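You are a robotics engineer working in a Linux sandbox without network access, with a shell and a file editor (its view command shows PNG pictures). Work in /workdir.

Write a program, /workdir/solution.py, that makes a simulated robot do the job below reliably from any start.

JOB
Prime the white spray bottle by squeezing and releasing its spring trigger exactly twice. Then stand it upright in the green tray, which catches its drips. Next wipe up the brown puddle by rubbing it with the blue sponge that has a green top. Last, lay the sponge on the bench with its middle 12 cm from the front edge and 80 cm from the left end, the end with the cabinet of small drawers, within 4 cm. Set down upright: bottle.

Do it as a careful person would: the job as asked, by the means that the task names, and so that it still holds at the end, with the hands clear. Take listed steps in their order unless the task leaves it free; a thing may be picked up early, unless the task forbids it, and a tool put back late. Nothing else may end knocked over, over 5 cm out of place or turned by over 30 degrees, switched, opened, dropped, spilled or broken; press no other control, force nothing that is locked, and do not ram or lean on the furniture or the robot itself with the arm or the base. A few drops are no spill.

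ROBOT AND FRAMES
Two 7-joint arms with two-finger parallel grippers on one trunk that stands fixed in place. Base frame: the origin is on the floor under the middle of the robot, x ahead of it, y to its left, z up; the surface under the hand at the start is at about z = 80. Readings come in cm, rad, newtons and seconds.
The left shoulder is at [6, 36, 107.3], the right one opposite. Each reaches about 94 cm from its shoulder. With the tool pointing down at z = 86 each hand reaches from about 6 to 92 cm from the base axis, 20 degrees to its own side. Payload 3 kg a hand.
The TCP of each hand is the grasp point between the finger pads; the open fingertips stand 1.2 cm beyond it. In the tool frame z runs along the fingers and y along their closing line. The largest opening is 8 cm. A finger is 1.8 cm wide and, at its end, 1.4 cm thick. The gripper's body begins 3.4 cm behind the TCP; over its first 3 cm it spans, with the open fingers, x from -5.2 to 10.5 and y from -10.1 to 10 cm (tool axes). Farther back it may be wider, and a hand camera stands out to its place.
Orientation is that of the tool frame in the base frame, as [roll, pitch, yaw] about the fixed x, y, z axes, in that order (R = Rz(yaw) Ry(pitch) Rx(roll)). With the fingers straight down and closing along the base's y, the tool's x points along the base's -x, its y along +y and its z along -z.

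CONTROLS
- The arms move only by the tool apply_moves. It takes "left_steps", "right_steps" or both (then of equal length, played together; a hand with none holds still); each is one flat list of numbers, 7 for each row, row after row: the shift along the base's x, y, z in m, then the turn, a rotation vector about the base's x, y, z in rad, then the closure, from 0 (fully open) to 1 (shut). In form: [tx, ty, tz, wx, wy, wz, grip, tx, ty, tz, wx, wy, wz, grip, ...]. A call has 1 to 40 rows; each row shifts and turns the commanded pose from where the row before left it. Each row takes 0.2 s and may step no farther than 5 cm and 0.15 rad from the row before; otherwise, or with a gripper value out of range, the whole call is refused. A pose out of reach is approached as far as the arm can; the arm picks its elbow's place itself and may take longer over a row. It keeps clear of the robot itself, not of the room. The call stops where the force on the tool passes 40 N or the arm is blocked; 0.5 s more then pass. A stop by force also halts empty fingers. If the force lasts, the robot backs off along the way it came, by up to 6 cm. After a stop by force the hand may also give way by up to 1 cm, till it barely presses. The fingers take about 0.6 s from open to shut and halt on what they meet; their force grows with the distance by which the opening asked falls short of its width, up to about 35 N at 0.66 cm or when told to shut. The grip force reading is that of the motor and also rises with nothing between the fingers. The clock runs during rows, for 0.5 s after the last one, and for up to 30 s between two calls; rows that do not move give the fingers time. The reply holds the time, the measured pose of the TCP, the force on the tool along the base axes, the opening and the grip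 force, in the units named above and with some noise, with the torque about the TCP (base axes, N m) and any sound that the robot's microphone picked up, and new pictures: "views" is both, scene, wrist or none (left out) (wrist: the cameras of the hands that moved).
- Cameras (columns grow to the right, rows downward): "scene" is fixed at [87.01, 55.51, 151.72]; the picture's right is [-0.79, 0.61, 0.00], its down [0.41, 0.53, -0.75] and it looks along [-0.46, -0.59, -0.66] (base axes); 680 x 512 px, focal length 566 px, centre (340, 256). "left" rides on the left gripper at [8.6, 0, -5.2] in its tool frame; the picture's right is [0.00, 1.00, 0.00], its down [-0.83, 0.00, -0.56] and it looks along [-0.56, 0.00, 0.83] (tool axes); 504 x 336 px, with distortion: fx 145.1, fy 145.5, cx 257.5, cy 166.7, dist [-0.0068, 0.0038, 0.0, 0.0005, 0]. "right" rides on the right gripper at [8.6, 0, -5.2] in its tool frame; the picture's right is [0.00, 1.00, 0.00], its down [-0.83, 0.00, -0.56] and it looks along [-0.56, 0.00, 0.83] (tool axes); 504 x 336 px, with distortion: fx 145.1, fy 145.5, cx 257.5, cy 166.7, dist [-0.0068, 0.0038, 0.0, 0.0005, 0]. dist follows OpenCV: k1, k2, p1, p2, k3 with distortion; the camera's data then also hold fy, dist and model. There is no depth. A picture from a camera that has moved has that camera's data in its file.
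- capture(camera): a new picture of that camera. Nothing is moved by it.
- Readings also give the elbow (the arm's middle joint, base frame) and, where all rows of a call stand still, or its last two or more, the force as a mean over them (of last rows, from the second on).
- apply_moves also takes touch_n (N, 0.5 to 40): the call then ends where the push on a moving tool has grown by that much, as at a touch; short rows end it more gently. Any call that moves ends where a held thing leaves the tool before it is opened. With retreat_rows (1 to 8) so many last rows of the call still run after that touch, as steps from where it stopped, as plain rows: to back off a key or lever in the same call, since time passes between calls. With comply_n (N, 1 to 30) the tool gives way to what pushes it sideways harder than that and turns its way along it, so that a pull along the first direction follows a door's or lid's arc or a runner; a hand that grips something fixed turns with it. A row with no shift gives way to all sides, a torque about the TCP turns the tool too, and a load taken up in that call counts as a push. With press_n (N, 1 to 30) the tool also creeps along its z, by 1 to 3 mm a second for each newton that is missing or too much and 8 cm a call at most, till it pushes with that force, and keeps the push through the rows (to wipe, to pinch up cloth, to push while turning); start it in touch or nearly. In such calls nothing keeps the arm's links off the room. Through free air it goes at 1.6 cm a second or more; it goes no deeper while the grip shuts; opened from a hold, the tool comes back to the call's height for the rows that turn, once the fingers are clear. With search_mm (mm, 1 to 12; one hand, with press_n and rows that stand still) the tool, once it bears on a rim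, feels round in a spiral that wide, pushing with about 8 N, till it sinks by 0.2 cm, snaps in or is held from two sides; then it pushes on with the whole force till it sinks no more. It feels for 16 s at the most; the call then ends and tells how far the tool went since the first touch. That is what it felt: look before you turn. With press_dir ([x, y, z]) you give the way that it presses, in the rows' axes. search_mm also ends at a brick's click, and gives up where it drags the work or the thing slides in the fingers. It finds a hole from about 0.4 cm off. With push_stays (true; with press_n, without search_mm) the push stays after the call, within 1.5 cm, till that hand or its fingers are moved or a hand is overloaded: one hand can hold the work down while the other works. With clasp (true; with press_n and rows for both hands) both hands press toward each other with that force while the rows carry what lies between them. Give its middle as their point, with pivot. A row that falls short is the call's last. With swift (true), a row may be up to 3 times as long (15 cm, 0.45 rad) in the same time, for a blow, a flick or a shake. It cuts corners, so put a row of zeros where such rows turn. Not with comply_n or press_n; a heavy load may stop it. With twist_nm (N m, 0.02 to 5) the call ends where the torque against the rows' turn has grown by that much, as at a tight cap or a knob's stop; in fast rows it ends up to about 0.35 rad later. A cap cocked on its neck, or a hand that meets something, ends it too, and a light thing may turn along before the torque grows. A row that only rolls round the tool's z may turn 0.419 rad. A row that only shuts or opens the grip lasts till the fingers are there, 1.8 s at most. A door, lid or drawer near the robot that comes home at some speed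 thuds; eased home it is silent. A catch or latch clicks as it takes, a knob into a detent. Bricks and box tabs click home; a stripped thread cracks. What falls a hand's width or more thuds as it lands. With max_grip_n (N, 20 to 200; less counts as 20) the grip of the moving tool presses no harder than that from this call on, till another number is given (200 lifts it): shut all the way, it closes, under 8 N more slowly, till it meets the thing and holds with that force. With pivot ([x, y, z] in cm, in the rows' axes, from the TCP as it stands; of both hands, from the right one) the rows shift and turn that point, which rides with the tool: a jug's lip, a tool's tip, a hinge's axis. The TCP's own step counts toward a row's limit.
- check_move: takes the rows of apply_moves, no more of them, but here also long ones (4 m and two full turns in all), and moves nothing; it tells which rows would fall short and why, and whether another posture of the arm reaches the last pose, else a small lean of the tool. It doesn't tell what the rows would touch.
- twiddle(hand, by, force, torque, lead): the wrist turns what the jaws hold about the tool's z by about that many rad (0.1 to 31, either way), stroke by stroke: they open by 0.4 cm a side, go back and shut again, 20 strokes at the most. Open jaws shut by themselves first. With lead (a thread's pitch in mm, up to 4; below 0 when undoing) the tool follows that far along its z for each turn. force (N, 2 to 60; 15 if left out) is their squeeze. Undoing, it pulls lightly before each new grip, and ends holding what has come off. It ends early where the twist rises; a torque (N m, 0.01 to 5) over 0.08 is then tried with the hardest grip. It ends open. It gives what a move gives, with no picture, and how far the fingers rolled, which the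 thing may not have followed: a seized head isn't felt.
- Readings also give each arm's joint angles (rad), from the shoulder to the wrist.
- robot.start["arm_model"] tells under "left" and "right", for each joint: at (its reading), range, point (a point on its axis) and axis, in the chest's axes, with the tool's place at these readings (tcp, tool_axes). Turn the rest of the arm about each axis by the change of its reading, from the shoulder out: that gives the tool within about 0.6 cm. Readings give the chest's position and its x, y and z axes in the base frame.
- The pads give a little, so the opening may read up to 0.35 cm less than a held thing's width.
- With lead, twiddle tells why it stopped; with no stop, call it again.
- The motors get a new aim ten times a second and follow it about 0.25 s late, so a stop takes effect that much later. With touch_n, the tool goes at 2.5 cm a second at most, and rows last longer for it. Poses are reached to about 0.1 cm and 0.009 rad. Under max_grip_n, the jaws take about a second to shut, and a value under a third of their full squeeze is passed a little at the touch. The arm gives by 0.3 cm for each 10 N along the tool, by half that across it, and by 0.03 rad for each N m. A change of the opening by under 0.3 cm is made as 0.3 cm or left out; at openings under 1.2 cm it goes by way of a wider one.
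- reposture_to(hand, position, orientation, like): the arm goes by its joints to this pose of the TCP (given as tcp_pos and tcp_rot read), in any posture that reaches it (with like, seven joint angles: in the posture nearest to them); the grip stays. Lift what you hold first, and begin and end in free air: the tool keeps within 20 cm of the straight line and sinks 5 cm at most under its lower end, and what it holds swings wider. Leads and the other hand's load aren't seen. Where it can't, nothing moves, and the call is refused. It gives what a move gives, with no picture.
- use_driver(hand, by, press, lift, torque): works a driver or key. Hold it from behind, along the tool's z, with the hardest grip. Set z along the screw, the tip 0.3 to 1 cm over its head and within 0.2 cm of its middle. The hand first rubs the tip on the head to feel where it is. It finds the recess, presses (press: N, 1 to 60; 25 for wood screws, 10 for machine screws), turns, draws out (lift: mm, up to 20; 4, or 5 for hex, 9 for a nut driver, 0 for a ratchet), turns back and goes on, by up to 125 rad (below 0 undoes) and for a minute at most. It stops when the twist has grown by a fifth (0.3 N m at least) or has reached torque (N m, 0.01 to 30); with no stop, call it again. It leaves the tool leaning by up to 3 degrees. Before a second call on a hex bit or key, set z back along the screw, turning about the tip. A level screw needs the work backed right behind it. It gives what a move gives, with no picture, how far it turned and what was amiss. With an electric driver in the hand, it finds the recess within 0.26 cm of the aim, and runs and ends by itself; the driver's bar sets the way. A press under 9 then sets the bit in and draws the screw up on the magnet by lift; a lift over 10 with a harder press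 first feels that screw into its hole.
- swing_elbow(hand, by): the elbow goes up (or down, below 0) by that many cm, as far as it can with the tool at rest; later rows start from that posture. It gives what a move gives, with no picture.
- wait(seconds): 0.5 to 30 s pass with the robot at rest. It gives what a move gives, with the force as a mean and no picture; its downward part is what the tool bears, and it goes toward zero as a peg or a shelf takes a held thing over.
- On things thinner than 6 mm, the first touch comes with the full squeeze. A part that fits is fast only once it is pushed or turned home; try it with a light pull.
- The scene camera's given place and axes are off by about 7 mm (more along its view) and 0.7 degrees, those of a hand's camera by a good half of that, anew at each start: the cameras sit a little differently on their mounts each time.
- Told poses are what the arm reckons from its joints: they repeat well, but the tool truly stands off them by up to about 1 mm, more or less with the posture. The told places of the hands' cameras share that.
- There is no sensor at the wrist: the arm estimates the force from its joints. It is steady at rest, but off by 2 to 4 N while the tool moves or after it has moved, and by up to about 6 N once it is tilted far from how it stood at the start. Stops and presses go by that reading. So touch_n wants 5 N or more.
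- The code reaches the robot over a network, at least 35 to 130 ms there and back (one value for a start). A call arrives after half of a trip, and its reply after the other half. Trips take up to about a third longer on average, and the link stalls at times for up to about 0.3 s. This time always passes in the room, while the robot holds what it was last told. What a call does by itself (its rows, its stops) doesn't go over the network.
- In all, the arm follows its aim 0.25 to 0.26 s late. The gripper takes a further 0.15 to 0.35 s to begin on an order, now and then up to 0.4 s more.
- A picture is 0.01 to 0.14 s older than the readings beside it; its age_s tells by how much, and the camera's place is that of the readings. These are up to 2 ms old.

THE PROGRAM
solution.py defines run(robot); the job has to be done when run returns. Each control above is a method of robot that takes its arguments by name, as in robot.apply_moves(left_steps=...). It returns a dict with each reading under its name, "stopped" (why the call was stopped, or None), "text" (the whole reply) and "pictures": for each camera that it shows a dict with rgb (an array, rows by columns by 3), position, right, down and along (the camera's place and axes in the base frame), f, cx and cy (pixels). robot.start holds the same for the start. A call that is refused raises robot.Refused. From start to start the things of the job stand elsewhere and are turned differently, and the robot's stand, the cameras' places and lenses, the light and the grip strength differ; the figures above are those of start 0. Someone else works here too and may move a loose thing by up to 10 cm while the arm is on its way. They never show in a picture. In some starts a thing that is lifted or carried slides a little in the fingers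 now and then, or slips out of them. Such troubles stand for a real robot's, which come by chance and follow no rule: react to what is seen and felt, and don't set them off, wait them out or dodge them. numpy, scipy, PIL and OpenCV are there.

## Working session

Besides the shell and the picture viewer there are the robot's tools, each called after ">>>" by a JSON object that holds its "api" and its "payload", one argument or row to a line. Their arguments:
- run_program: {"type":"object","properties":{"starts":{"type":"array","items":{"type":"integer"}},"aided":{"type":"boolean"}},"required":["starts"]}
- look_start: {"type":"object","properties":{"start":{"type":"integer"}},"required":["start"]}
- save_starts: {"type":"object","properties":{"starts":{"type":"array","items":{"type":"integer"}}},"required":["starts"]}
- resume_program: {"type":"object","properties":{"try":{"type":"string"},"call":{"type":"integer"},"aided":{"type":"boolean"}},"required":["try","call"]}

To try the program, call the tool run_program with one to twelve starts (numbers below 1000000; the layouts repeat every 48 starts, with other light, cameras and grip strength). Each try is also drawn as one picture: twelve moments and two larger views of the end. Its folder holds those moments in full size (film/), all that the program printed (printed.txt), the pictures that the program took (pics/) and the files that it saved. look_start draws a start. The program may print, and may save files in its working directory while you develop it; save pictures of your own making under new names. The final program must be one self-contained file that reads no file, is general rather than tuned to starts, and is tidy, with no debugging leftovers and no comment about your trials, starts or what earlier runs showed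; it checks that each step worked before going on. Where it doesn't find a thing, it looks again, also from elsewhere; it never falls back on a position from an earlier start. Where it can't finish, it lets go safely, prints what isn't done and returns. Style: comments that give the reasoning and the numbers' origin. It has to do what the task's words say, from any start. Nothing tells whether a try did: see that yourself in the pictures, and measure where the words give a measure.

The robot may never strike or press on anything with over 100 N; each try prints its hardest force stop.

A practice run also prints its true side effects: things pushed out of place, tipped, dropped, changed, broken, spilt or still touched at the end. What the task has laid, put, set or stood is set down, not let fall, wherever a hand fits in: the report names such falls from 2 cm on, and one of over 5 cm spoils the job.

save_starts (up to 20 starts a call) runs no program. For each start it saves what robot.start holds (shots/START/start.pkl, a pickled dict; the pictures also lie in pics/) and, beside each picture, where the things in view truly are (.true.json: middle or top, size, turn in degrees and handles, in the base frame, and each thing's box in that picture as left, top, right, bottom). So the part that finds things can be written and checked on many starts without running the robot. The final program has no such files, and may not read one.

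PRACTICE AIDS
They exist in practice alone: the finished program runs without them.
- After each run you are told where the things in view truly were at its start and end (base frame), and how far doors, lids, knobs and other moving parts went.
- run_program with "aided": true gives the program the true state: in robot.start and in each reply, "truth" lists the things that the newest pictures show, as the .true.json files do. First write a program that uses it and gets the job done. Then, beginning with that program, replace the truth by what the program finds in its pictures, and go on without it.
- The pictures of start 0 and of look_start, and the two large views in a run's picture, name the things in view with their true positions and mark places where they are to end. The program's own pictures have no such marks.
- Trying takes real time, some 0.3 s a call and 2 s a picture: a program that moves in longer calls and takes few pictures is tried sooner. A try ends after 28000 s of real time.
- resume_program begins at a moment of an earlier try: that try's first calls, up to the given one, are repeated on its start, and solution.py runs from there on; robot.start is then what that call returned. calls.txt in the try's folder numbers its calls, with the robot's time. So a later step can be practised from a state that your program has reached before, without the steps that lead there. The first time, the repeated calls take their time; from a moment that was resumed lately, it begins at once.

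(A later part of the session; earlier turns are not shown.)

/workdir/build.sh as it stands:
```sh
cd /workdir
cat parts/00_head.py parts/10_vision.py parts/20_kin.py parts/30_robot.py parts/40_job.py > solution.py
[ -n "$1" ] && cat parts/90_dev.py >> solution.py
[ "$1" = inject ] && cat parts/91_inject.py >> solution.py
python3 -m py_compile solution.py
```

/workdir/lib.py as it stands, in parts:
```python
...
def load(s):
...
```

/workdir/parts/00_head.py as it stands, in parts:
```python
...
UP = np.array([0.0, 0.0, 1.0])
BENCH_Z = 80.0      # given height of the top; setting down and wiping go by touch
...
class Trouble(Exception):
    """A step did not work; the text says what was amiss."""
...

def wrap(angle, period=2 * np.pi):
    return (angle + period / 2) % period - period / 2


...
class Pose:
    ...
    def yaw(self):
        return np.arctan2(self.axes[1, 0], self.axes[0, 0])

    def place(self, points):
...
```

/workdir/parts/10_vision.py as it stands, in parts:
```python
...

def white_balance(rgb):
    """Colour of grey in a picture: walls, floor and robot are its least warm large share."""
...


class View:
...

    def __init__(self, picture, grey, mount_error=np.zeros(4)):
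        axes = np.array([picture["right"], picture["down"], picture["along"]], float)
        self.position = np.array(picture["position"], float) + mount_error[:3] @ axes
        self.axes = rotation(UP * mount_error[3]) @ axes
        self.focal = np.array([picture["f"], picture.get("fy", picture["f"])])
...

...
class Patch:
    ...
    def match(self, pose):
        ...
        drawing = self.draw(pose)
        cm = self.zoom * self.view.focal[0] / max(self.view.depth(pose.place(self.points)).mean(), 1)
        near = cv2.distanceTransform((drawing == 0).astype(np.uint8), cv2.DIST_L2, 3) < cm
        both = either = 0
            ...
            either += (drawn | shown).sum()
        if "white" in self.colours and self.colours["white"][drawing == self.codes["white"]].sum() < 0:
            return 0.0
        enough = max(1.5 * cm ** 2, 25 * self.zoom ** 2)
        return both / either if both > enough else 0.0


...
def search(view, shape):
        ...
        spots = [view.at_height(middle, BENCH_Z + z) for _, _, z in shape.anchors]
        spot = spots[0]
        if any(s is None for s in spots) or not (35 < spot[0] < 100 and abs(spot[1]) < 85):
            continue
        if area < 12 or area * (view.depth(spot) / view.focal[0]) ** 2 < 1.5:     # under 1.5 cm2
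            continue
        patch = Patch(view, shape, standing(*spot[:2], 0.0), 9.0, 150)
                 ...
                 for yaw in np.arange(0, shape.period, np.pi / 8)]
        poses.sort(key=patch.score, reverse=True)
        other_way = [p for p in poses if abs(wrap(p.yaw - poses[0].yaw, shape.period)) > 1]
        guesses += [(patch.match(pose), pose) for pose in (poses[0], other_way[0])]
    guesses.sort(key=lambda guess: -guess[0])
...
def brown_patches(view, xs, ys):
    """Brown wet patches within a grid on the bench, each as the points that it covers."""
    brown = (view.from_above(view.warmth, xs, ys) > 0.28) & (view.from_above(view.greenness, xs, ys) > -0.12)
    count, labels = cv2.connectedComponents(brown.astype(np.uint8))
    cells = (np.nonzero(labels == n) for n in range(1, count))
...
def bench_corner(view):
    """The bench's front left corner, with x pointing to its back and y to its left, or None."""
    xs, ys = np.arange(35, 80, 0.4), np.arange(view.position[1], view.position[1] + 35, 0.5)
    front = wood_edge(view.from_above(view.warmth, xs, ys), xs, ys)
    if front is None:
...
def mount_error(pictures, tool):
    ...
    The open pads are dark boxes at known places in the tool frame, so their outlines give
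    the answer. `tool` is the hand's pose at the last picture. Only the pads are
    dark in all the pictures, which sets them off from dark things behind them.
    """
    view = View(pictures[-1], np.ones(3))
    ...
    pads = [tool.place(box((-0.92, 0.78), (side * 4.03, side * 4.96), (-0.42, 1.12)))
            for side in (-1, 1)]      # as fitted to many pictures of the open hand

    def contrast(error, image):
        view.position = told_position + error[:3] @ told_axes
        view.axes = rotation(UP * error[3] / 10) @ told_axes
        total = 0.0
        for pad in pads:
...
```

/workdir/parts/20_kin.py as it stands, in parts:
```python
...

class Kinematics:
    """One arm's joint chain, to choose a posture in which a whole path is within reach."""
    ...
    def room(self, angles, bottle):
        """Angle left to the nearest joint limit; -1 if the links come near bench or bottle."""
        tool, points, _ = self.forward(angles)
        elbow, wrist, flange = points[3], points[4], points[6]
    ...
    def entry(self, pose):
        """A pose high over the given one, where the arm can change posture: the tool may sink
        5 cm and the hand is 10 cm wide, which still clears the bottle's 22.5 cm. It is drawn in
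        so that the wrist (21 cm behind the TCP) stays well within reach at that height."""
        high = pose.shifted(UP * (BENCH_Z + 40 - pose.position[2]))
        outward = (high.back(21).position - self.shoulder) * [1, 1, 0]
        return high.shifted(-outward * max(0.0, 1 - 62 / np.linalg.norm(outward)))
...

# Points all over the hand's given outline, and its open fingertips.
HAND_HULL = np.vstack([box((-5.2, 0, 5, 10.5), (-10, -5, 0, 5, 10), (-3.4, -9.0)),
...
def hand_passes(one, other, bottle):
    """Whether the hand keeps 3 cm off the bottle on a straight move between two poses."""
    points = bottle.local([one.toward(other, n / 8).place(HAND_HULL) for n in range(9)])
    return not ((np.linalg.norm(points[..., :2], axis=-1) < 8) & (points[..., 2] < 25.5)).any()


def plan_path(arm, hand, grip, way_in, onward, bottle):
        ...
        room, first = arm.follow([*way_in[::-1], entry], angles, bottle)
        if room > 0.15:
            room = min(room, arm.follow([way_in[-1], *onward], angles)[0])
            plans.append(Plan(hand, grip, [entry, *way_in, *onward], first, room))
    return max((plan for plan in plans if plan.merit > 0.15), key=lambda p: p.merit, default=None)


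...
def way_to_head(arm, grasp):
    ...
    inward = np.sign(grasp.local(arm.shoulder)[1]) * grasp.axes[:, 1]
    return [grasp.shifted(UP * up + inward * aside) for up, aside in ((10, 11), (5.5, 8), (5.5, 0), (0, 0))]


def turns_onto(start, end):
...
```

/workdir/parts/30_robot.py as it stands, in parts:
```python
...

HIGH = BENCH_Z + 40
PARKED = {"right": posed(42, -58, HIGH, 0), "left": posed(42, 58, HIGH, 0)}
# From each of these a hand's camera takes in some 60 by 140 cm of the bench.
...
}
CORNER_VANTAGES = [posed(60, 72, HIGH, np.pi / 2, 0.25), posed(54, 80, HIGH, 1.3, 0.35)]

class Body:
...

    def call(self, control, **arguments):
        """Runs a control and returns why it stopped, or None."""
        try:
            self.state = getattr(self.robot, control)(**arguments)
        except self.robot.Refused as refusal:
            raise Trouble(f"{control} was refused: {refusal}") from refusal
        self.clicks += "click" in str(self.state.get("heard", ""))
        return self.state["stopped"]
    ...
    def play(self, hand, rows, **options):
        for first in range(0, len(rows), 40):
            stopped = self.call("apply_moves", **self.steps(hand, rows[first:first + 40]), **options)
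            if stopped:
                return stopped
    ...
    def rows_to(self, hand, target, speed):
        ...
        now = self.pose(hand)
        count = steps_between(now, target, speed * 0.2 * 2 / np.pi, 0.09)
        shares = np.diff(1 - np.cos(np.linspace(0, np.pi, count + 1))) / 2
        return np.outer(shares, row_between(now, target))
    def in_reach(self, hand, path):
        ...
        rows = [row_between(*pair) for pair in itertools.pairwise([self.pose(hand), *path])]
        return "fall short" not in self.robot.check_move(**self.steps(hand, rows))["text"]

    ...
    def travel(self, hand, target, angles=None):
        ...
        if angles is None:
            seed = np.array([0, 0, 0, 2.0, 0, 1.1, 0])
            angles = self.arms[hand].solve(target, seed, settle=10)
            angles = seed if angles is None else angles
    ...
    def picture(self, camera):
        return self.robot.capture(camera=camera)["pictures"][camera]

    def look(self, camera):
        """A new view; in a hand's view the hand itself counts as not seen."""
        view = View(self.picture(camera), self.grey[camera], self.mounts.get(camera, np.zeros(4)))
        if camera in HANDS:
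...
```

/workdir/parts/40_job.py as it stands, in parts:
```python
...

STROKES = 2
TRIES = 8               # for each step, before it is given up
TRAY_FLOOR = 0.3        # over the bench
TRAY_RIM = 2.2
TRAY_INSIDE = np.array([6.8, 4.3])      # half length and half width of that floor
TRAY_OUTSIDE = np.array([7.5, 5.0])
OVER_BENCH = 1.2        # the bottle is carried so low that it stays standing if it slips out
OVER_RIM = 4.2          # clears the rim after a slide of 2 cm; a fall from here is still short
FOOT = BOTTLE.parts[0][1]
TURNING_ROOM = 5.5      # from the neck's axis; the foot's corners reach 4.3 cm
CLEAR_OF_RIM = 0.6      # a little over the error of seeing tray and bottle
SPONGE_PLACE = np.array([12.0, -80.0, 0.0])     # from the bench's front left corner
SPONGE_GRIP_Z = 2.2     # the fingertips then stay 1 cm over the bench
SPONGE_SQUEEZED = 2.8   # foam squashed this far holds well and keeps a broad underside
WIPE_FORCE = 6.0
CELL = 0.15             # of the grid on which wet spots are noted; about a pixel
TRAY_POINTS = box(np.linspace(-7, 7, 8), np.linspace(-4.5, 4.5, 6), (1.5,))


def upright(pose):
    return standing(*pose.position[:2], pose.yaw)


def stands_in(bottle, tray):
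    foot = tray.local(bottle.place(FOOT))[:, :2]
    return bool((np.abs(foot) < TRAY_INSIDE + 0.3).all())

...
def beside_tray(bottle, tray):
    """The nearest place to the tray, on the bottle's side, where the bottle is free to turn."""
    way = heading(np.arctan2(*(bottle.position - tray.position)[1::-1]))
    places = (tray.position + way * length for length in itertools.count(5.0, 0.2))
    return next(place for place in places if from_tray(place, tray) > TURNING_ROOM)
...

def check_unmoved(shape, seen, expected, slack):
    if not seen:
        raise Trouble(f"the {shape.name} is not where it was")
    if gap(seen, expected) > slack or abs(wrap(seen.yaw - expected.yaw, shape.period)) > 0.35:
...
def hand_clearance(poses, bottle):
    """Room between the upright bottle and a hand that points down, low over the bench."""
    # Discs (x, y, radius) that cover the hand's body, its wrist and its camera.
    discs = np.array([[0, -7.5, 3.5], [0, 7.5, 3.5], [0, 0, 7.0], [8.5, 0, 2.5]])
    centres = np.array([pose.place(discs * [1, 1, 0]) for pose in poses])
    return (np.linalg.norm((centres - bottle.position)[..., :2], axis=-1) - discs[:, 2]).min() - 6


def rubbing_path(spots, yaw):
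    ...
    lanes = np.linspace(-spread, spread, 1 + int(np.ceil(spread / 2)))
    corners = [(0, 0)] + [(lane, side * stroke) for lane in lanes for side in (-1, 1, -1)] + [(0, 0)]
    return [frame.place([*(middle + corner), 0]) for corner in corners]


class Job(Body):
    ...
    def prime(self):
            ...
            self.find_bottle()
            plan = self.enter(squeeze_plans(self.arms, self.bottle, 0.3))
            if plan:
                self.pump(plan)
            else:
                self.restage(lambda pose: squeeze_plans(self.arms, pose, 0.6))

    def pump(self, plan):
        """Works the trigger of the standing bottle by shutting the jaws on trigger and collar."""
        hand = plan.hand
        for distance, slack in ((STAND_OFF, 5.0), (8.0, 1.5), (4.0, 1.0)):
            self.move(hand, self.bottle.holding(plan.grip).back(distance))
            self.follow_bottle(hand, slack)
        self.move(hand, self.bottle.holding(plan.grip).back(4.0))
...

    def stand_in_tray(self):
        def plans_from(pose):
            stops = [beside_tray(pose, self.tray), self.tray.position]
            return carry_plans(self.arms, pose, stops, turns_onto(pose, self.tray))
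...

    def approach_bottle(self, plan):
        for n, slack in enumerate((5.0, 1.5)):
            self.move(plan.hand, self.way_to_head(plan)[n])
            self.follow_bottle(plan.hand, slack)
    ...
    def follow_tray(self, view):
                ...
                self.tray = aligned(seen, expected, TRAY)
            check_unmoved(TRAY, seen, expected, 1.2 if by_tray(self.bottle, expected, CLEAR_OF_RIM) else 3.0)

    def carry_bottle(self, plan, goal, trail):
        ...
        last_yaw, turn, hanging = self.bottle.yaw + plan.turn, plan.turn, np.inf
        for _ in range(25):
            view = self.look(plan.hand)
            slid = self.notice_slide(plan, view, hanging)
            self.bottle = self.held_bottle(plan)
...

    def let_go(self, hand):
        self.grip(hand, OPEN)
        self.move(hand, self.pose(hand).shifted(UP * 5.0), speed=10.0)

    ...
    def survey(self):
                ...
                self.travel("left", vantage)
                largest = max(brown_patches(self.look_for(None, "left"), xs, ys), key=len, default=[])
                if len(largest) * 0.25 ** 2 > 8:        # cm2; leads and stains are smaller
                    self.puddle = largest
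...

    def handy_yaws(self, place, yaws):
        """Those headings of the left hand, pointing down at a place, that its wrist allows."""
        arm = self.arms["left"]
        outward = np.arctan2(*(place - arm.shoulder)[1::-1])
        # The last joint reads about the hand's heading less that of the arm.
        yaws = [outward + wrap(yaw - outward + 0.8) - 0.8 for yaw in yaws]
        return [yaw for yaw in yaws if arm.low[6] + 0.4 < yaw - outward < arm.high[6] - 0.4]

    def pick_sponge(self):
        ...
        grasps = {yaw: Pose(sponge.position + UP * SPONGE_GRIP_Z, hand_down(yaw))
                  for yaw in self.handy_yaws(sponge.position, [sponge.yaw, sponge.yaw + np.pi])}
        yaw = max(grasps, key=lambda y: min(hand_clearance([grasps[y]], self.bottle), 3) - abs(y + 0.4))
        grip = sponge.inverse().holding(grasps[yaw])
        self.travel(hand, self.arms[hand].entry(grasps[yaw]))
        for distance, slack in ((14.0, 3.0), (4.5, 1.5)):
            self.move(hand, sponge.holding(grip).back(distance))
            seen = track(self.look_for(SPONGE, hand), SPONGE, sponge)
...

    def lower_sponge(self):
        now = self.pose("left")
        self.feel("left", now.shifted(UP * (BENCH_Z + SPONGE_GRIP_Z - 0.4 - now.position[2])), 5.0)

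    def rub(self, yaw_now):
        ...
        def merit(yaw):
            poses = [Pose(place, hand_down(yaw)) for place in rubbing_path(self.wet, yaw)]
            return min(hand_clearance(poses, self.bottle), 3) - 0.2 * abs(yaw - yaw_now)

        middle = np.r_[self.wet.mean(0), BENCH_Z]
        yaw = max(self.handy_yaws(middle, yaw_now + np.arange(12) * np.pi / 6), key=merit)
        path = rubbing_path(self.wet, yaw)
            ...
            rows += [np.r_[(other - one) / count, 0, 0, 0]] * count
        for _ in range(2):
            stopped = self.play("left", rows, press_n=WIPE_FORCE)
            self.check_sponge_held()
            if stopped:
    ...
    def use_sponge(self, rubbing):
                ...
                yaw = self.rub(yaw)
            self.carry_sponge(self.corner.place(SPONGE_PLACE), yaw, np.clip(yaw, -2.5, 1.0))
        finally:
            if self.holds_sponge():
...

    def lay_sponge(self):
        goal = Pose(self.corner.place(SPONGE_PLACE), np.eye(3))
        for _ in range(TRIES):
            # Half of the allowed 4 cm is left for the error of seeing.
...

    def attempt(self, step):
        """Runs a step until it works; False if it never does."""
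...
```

View /workdir/runs/022_start157/film.png

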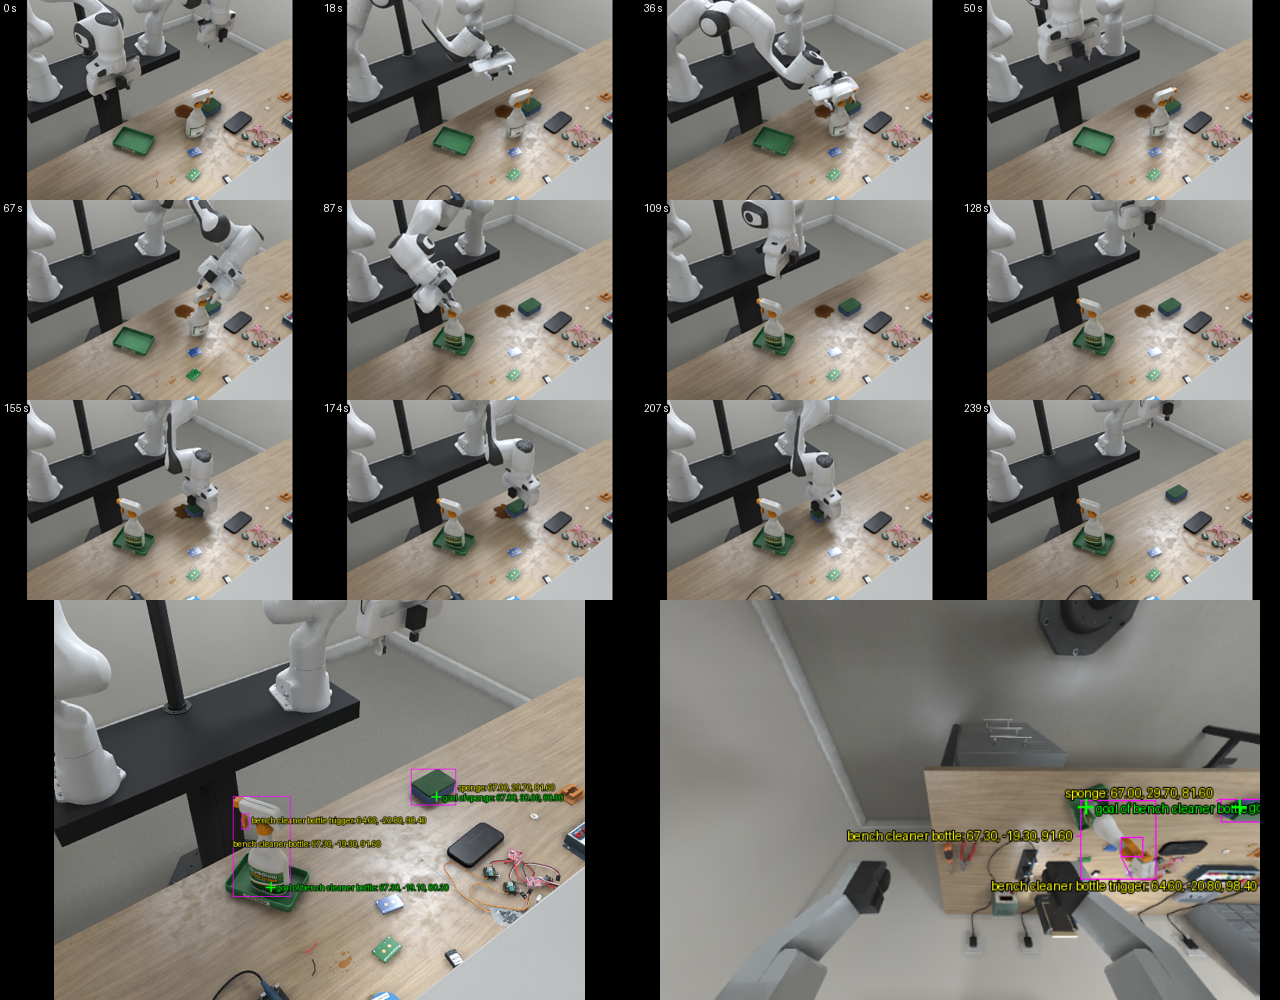

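```bash
cd /workdir && rm -rf parts_v2 && cp -r parts parts_v2 && python3 - <<'EOF'
import pickle,glob
f=sorted(glob.glob('shots/*/start.pkl'))[0]
s=pickle.load(open(f,'rb'))
for h in ('left','right'):
    print(h,s['arm_model'][h]['range'])
EOF
python3 - <<'EOF'
def edit(path, pairs):
    s=open(path).read()
    for a,b in pairs:
        assert s.count(a)==1,(path,a,s.count(a))
        s=s.replace(a,b)
    open(path,'w').write(s)

edit('/workdir/parts/10_vision.py',[
('''    def __init__(self, picture, grey, mount_error=np.zeros(4)):
''','''    def __init__(self, picture, grey, mount=TRUE_MOUNT):
'''),
('''np.array(picture["position"], float) + mount_error[:3] @ axes''','''np.array(picture["position"], float) + mount[:3] @ axes'''),
('''rotation(UP * mount_error[3]) @ axes''','''rotation(UP * mount[3]) @ axes'''),
('''def white_balance(rgb):''','''TRUE_MOUNT = np.zeros(4)    # a camera that is neither shifted nor rolled from its told place


def white_balance(rgb):'''),
('''        cm = self.zoom * self.view.focal[0] / max(self.view.depth(pose.place(self.points)).mean(), 1)
''','''        depth = max(self.view.depth(pose.place(self.points)).mean(), 1)
        cm = self.zoom * self.view.focal[0] / depth
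'''),
('''        if "white" in self.colours and self.colours["white"][drawing == self.codes["white"]].sum() < 0:
            return 0.0
        enough = max(1.5 * cm ** 2, 25 * self.zoom ** 2)
''','''        # Other orange things, and the puddle, have no white body to go with them.
        if "white" in self.colours:
            if self.colours["white"][drawing == self.codes["white"]].sum() < 0:
                return 0.0
        enough = max(1.5 * cm ** 2, 25 * self.zoom ** 2)      # 1.5 cm2, and 25 true pixels
'''),
('''    brown = (view.from_above(view.warmth, xs, ys) > 0.28) & (view.from_above(view.greenness, xs, ys) > -0.12)
''','''    warmth, greenness = (view.from_above(layer, xs, ys) for layer in (view.warmth, view.greenness))
    brown = (warmth > 0.28) & (greenness > -0.12)       # twice as warm as the wood, but not red
'''),
('''        spot = spots[0]
        if any(s is None for s in spots) or not (35 < spot[0] < 100 and abs(spot[1]) < 85):
            continue
''','''        spot = spots[0]
        # The shoulders are at x = 6 and y = +-36, and the arms reach 94 cm.
        if any(s is None for s in spots) or not (35 < spot[0] < 100 and abs(spot[1]) < 85):
            continue
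'''),
('''        poses.sort(key=patch.score, reverse=True)
''','''        poses.sort(key=patch.score, reverse=True)
        # The best guess may face the wrong way, so the best of another heading is kept too.
'''),
('''    xs, ys = np.arange(35, 80, 0.4), np.arange(view.position[1], view.position[1] + 35, 0.5)
''','''    # The front edge is sought from the robot's trunk to near the end of its reach.
    xs, ys = np.arange(35, 80, 0.4), np.arange(view.position[1], view.position[1] + 35, 0.5)
'''),
('''    the answer. `tool` is the hand's pose at the last picture. Only the pads are
    dark in all the pictures, which sets them off from dark things behind them.
''','''    the answer, or None if they don't stand out. `tool` is the hand's pose at the last picture.
    Only the pads are dark in all the pictures, which sets them off from dark things behind them.
'''),
('''            for side in (-1, 1)]      # as fitted to many pictures of the open hand
''','''            for side in (-1, 1)]      # measured on pictures of the open hand
'''),
('''        view.axes = rotation(UP * error[3] / 10) @ told_axes
''','''        view.axes = rotation(UP * error[3] / 10) @ told_axes    # the roll counts as cm at 10 cm
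'''),
])

edit('/workdir/parts/20_kin.py',[
('''    return [grasp.shifted(UP * up + inward * aside) for up, aside in ((10, 11), (5.5, 8), (5.5, 0), (0, 0))]
''','''    return [grasp.shifted(UP * up + inward * aside)
            for up, aside in ((10, 11), (5.5, 8), (5.5, 0), (0, 0))]
'''),
('''        if room > 0.15:
''','''        if room > LEAST_ROOM:
'''),
('''    return max((plan for plan in plans if plan.merit > 0.15), key=lambda p: p.merit, default=None)
''','''    plans = [plan for plan in plans if plan.merit > LEAST_ROOM]
    return max(plans, key=lambda plan: plan.merit, default=None)
'''),
('''# Points all over the hand's given outline''','''LEAST_ROOM = 0.15       # left to each joint, since the robot places its elbow itself
# Points all over the hand's given outline'''),
('''    points = bottle.local([one.toward(other, n / 8).place(HAND_HULL) for n in range(9)])
''','''    points = bottle.local([one.toward(other, n / 8).place(HAND_HULL) for n in range(9)])
    # The bottle is about 5 cm in radius and 22.5 cm tall.
'''),
('''            if plan:
                plan.merit = min(plan.merit, 0.4) + 0.1 * facing - 0.03 * abs(turn)
''','''            if plan:
                # Once the joints have fair room, a view of the orange parts matters most.
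                plan.merit = min(plan.merit, 0.4) + 0.1 * facing - 0.03 * abs(turn)
'''),
])

edit('/workdir/parts/30_robot.py',[
('''HIGH = BENCH_Z + 40
PARKED = {''','''PARKED = {'''),
('''    def call(self, control, **arguments):
        """Runs a control and returns why it stopped, or None."""
        try:
            self.state = getattr(self.robot, control)(**arguments)
        except self.robot.Refused as refusal:
            raise Trouble(f"{control} was refused: {refusal}") from refusal
''','''    def ask(self, control, **arguments):
        try:
            return getattr(self.robot, control)(**arguments)
        except self.robot.Refused as refusal:
            raise Trouble(f"{control} was refused: {refusal}") from refusal

    def call(self, control, **arguments):
        """Runs a control, keeps its readings and returns why it stopped, or None."""
        self.state = self.ask(control, **arguments)
'''),
('''        for first in range(0, len(rows), 40):
            stopped = self.call("apply_moves", **self.steps(hand, rows[first:first + 40]), **options)
''','''        """Runs any number of rows, in calls of the 40 that are allowed."""
        for first in range(0, len(rows), 40):
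            steps = self.steps(hand, rows[first:first + 40])
            stopped = self.call("apply_moves", **steps, **options)
'''),
('''        count = steps_between(now, target, speed * 0.2 * 2 / np.pi, 0.09)
''','''        # A row takes 0.2 s. The longest is pi/2 times the mean, so it turns under 0.15 rad.
        count = steps_between(now, target, speed * 0.2 * 2 / np.pi, 0.09)
'''),
('''self.robot.check_move(**self.steps(hand, rows))["text"]''','''self.ask("check_move", **self.steps(hand, rows))["text"]'''),
('''self.robot.capture(camera=camera)["pictures"][camera]''','''self.ask("capture", camera=camera)["pictures"][camera]'''),
('''self.mounts.get(camera, np.zeros(4))''','''self.mounts.get(camera, TRUE_MOUNT)'''),
('''            seed = np.array([0, 0, 0, 2.0, 0, 1.1, 0])
''','''            seed = np.array([0, 0, 0, 2.0, 0, 1.1, 0])      # elbow up, hand down, nothing twisted
'''),
('''CORNER_VANTAGES = [''','''# These look along the front edge toward the bench's left end.
CORNER_VANTAGES = ['''),
('''PARKED = {"right"''','''# Out at the side and drawn in, where an arm is neither in the way nor in the view.
PARKED = {"right"'''),
])
edit('/workdir/parts/20_kin.py',[
('''class Kinematics:''','''# Where an arm can change posture: the tool may sink 5 cm in that, and the hand reaches 10 cm
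# to each side, which still clears the bottle's 22.5 cm.
HIGH = BENCH_Z + 40


class Kinematics:'''),
('''        """A pose high over the given one, where the arm can change posture: the tool may sink
        5 cm and the hand is 10 cm wide, which still clears the bottle's 22.5 cm. It is drawn in
        so that the wrist (21 cm behind the TCP) stays well within reach at that height."""
        high = pose.shifted(UP * (BENCH_Z + 40 - pose.position[2]))
''','''        """A high pose over the given one, drawn in so that the wrist (21 cm behind the TCP)
        stays well within reach at that height."""
        high = pose.shifted(UP * (HIGH - pose.position[2]))
'''),
])

edit('/workdir/parts/40_job.py',[
('''    corners = [(0, 0)] + [(lane, side * stroke) for lane in lanes for side in (-1, 1, -1)] + [(0, 0)]
    return [frame.place([*(middle + corner), 0]) for corner in corners]
''','''    corners = [(lane, side * stroke) for lane in lanes for side in (-1, 1, -1)]
    return [frame.place([*(middle + corner), 0]) for corner in ((0, 0), *corners, (0, 0))]
'''),
('''            check_unmoved(TRAY, seen, expected, 1.2 if by_tray(self.bottle, expected, CLEAR_OF_RIM) else 3.0)
''','''            slack = 1.2 if by_tray(self.bottle, expected, CLEAR_OF_RIM) else 3.0
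            check_unmoved(TRAY, seen, expected, slack)
'''),
('''                largest = max(brown_patches(self.look_for(None, "left"), xs, ys), key=len, default=[])
''','''                patches = brown_patches(self.look_for(None, "left"), xs, ys)
                largest = max(patches, key=len, default=[])
'''),
('''    def handy_yaws(self, place, yaws):
        """Those headings of the left hand, pointing down at a place, that its wrist allows."""
        arm = self.arms["left"]
        outward = np.arctan2(*(place - arm.shoulder)[1::-1])
        # The last joint reads about the hand's heading less that of the arm.
        yaws = [outward + wrap(yaw - outward + 0.8) - 0.8 for yaw in yaws]
        return [yaw for yaw in yaws if arm.low[6] + 0.4 < yaw - outward < arm.high[6] - 0.4]
''','''    def handy_yaws(self, place, first, count):
        """Of so many headings, spread evenly from the first, those that the left wrist allows
        with 0.4 rad to spare while the hand points down at a place."""
        arm = self.arms["left"]
        # The last joint reads about the hand's heading less that of the arm.
        middle = bearing(place - arm.shoulder) + (arm.high[6] + arm.low[6]) / 2
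        offsets = wrap(first + np.arange(count) * 2 * np.pi / count - middle)
        return middle + offsets[np.abs(offsets) < (arm.high[6] - arm.low[6]) / 2 - 0.4]
'''),
('''                  for yaw in self.handy_yaws(sponge.position, [sponge.yaw, sponge.yaw + np.pi])}
        yaw = max(grasps, key=lambda y: min(hand_clearance([grasps[y]], self.bottle), 3) - abs(y + 0.4))
''','''                  for yaw in self.handy_yaws(sponge.position, sponge.yaw, 2)}
        # If both clear the bottle, the one near -0.4 leaves the wrist more room for later.
        yaw = max(grasps, key=lambda y: hand_clearance([grasps[y]], self.bottle) - abs(y + 0.4))
'''),
('''    """Room between the upright bottle and a hand that points down, low over the bench."""
''','''    """Room between the upright bottle (6 cm in radius, with its nozzle) and a hand that points
    down, low over the bench. More than 3 cm is no better than 3 cm."""
'''),
('''    return (np.linalg.norm((centres - bottle.position)[..., :2], axis=-1) - discs[:, 2]).min() - 6
''','''    distances = np.linalg.norm((centres - bottle.position)[..., :2], axis=-1)
    return min((distances - discs[:, 2]).min() - 6, 3)
'''),
('''            return min(hand_clearance(poses, self.bottle), 3) - 0.2 * abs(yaw - yaw_now)
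''','''            return hand_clearance(poses, self.bottle) - 0.2 * abs(yaw - yaw_now)
'''),
('''self.handy_yaws(middle, yaw_now + np.arange(12) * np.pi / 6)''','''self.handy_yaws(middle, yaw_now, 12)'''),
('''            self.carry_sponge(self.corner.place(SPONGE_PLACE), yaw, np.clip(yaw, -2.5, 1.0))
''','''            place = self.corner.place(SPONGE_PLACE)
            last_yaw = min(self.handy_yaws(place, yaw, 12), key=lambda y: abs(y - yaw))
            self.carry_sponge(place, yaw, last_yaw)
'''),
('''    way = heading(np.arctan2(*(bottle.position - tray.position)[1::-1]))
''','''    way = heading(bearing(bottle.position - tray.position))
'''),
])
edit('/workdir/parts/00_head.py',[
('''def wrap(angle''','''def bearing(vector):
    return np.arctan2(vector[1], vector[0])


def wrap(angle'''),
('''        return np.arctan2(self.axes[1, 0], self.axes[0, 0])
''','''        return bearing(self.axes[:, 0])
'''),
])
EOF
sh build.sh; awk 'length>100{print FILENAME":"FNR": "length}' parts/[0-4]*.py; python3 -m pyflakes solution.py 2>&1 | head
```

```text
left [[-2.86234, 2.86234], [-1.72788, 1.72788], [-2.86234, 2.86234], [0.10472, 3.03687], [-2.86234, 2.86234], [-0.57596, 3.12414], [-3.64774, 2.07694]]
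right [[-2.86234, 2.86234], [-1.72788, 1.72788], [-2.86234, 2.86234], [0.10472, 3.03687], [-2.86234, 2.86234], [-0.57596, 3.12414], [-3.64774, 2.07694]]
python3.13: No module named pyflakes
```

```bash
cd /workdir && python3 - <<'EOF'
def edit(path, pairs):
    s=open(path).read()
    for a,b in pairs:
        assert s.count(a)==1,(path,a,s.count(a))
        s=s.replace(a,b)
    open(path,'w').write(s)
s=open('parts/40_job.py').read()
head=s[s.index('STROKES = 2'):s.index('def upright')]
edit('parts/40_job.py',[
(head,'''STROKES = 2
TRIES = 8               # for each step, before it is given up

TRAY_FLOOR = 0.3        # heights over the bench, measured on pictures like the tray's outline
TRAY_RIM = 2.2
TRAY_INSIDE = np.array([6.8, 4.3])      # half length and half width of that floor
TRAY_OUTSIDE = np.array([7.5, 5.0])
TRAY_POINTS = box(np.linspace(-7, 7, 8), np.linspace(-4.5, 4.5, 6), (1.5,))    # spread over it

FOOT = BOTTLE.parts[0][1]
OVER_BENCH = 1.2        # the bottle is carried so low that it stays standing if it slips out
OVER_RIM = 4.2          # clears the rim after a slide of 2 cm; a fall from here is still short
TURNING_ROOM = 5.5      # from the neck's axis; the foot's corners reach 4.3 cm
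CLEAR_OF_RIM = 0.6      # a little over the error of seeing tray and bottle

SPONGE_PLACE = np.array([12.0, -80.0, 0.0])     # as asked, from the bench's front left corner
SPONGE_GRIP_Z = 2.2     # the fingertips then stay 1 cm over the bench
SPONGE_SQUEEZED = 2.8   # foam squashed this far holds well and keeps a broad underside
WIPE_FORCE = 6.0        # N; the reading may be 4 N off, so this keeps the sponge in touch
CELL = 0.15             # of the grid on which wet spots are noted; about a pixel


'''),
('''def stands_in(bottle, tray):
''','''def stands_in(bottle, tray):
    """Whether the whole foot is on the tray's floor, give or take the 0.3 cm error of seeing."""
'''),
('''def check_unmoved(shape, seen, expected, slack):
''','''def check_unmoved(shape, seen, expected, slack):
    """A thing that is off by more than the slack, or by 20 degrees, calls for a new plan."""
'''),
('''            plan = self.enter(squeeze_plans(self.arms, self.bottle, 0.3))
            if plan:
                self.pump(plan)
            else:
''','''            plan = self.enter(squeeze_plans(self.arms, self.bottle, 0.3))
            if plan:
                self.pump(plan)
            else:       # twice the merit is asked for, so that the new place is no borderline one
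'''),
('''        hand = plan.hand
        for distance, slack in ((STAND_OFF, 5.0), (8.0, 1.5), (4.0, 1.0)):
''','''        hand = plan.hand
        # The jaws have under 1 cm to spare on each side, so the aim is mended on the way in.
        for distance, slack in ((STAND_OFF, 5.0), (8.0, 1.5), (4.0, 1.0)):
'''),
('''    def stand_in_tray(self):
''','''    def stand_in_tray(self):
        """Ends with a close look that finds the bottle upright on the tray's floor."""
'''),
('''    def approach_bottle(self, plan):
''','''    def approach_bottle(self, plan):
        """Two looks: the first mends the error of a far view, the second should agree with it."""
'''),
('''        for _ in range(25):
            view = self.look(plan.hand)
''','''        for _ in range(25):     # over twice the stages that a carry along the whole reach takes
            view = self.look(plan.hand)
'''),
('''        for distance, slack in ((14.0, 3.0), (4.5, 1.5)):
''','''        # The last look is with the fingertips 2 cm over the sponge's top.
        for distance, slack in ((14.0, 3.0), (4.5, 1.5)):
'''),
('''    def lower_sponge(self):
''','''    def lower_sponge(self):
        """Down till it bears, but not so far that the fingertips would reach the bench."""
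'''),
('''        for _ in range(2):
            stopped = self.play("left", rows, press_n=WIPE_FORCE)
''','''        for _ in range(2):      # the second pass takes up what the first has only smeared
            stopped = self.play("left", rows, press_n=WIPE_FORCE)
'''),
('''    def lay_sponge(self):
''','''    def lay_sponge(self):
        """Wiping leaves the sponge in its place; this measures that, and mends it if need be."""
'''),
('''    def let_go(self, hand):
''','''    def let_go(self, hand):
        """Opens, and lifts the fingertips clear of the bottle's head or the sponge."""
'''),
(s[s.index('    def attempt(self, step):'):],'''    def attempt(self, name, step):
        """Runs a step until it works; False if it never does. A step that fails has set down
        what it held, so the hands only have to be lifted clear."""
        for _ in range(TRIES):
            try:
                step()
                return True
            except Trouble as trouble:
                print(f"While {name}: {trouble}")
                try:
                    for hand in HANDS:
                        self.rise(hand)
                except Trouble as further:
                    print(f"While clearing the hands: {further}")
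        return False


def run(robot):
    job = Job(robot)
    steps = [("getting ready", job.get_ready),
             ("priming the bottle", job.prime),
             ("standing the bottle in the tray", job.stand_in_tray),
             ("wiping up the puddle", job.wipe),
             ("laying the sponge in its place", job.lay_sponge)]
    for n, (name, step) in enumerate(steps):
        if not job.attempt(name, step):
            print("Not done:", "; ".join(left for left, _ in steps[n:]))
            return
    print("Done.")
'''),
])
EOF
sh build.sh; awk 'length>100{print FILENAME":"FNR": "length}' solution.py
python3 - <<'EOF'
import ast,re,collections
src=open('/workdir/solution.py').read()
t=ast.parse(src)
defs=set()
for n in ast.walk(t):
    if isinstance(n,(ast.FunctionDef,ast.ClassDef)): defs.add(n.name)
for n in t.body:
    if isinstance(n,ast.Assign):
        for x in n.targets:
            if isinstance(x,ast.Name): defs.add(x.id)
    if isinstance(n,(ast.Import,ast.ImportFrom)):
        for a in n.names: defs.add(a.asname or a.name)
used=collections.Counter()
for n in ast.walk(t):
    if isinstance(n,ast.Name) and isinstance(n.ctx,ast.Load): used[n.id]+=1
    if isinstance(n,ast.Attribute) and isinstance(n.ctx,ast.Load): used[n.attr]+=1
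print('unused',[d for d in defs if not used[d]])
# unused locals / args
for f in ast.walk(t):
    if isinstance(f,ast.FunctionDef):
        st={x.id for x in ast.walk(f) if isinstance(x,ast.Name) and isinstance(x.ctx,ast.Store)}|{a.arg for a in f.args.args}
        ld={x.id for x in ast.walk(f) if isinstance(x,ast.Name) and isinstance(x.ctx,ast.Load)}
        u=st-ld-{'_','self'}
        if u: print(f.name,u)
attrs={n.attr for n in ast.walk(t) if isinstance(n,ast.Attribute) and isinstance(n.ctx,ast.Store)}
print('unused attrs',[a for a in attrs if not used[a]])
print(len(src.splitlines()))
EOF
grep -n -i -E 'start|trial|run |earlier|tried' solution.py
```

```text
unused ['run']
room {'tool'}
unused attrs []
1480
33:def turn_between(start, end):
35:    return Rotation.from_matrix(end @ start.T).as_rotvec()
325:def best_of(cost, start, steps):
326:    simplex = np.vstack([np.zeros(len(steps)), np.diag(steps)]) + start
328:    return minimize(cost, start, method="Nelder-Mead", options=options).x
692:def turns_onto(start, end):
694:    least = wrap(end.yaw - start.yaw, np.pi)
745:        self.state = robot.start
796:        """A straight move that starts and ends softly; its peak speed is `speed` cm/s."""
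894:        pictures = [self.robot.start["pictures"][hand]]
1019:    """The task's steps. Each starts from what is known and seen, so it can be run again."""
1376:        start = self.pose("left").position
1379:            x, y = (start + share * (place - start))[:2]
```

```bash
cd /workdir && sed -i 's/        tool, points, _ = self.forward(angles)/        _, points, _ = self.forward(angles)/' parts/20_kin.py && sed -i 's/# the second pass takes up what the first has only smeared/# twice, since a pass is quicker than a check of what is left/' parts/40_job.py && sh build.sh && awk 'length>100{print FILENAME":"FNR": "length}' solution.py; grep -c -E '_log|pickle|INJECT' solution.py; md5sum solution.py
cat > chk.py <<'EOF'
# prints the measured end state of runs from their reply text (report.txt), if present
import sys,os,glob
for d in sys.argv[1:]:
    print(d,[f for f in os.listdir(d) if not f.startswith('p')or f.startswith('pr')or f=='pics'])
EOF
python3 chk.py runs/022_start157
```

```text
0
2d3071179bcf99d654a217c4d016db2d  solution.py
runs/022_start157 ['log.txt', 'film', 'calls.txt', 'solution.py', 'printed.txt', 'pics', 'film.png']
```

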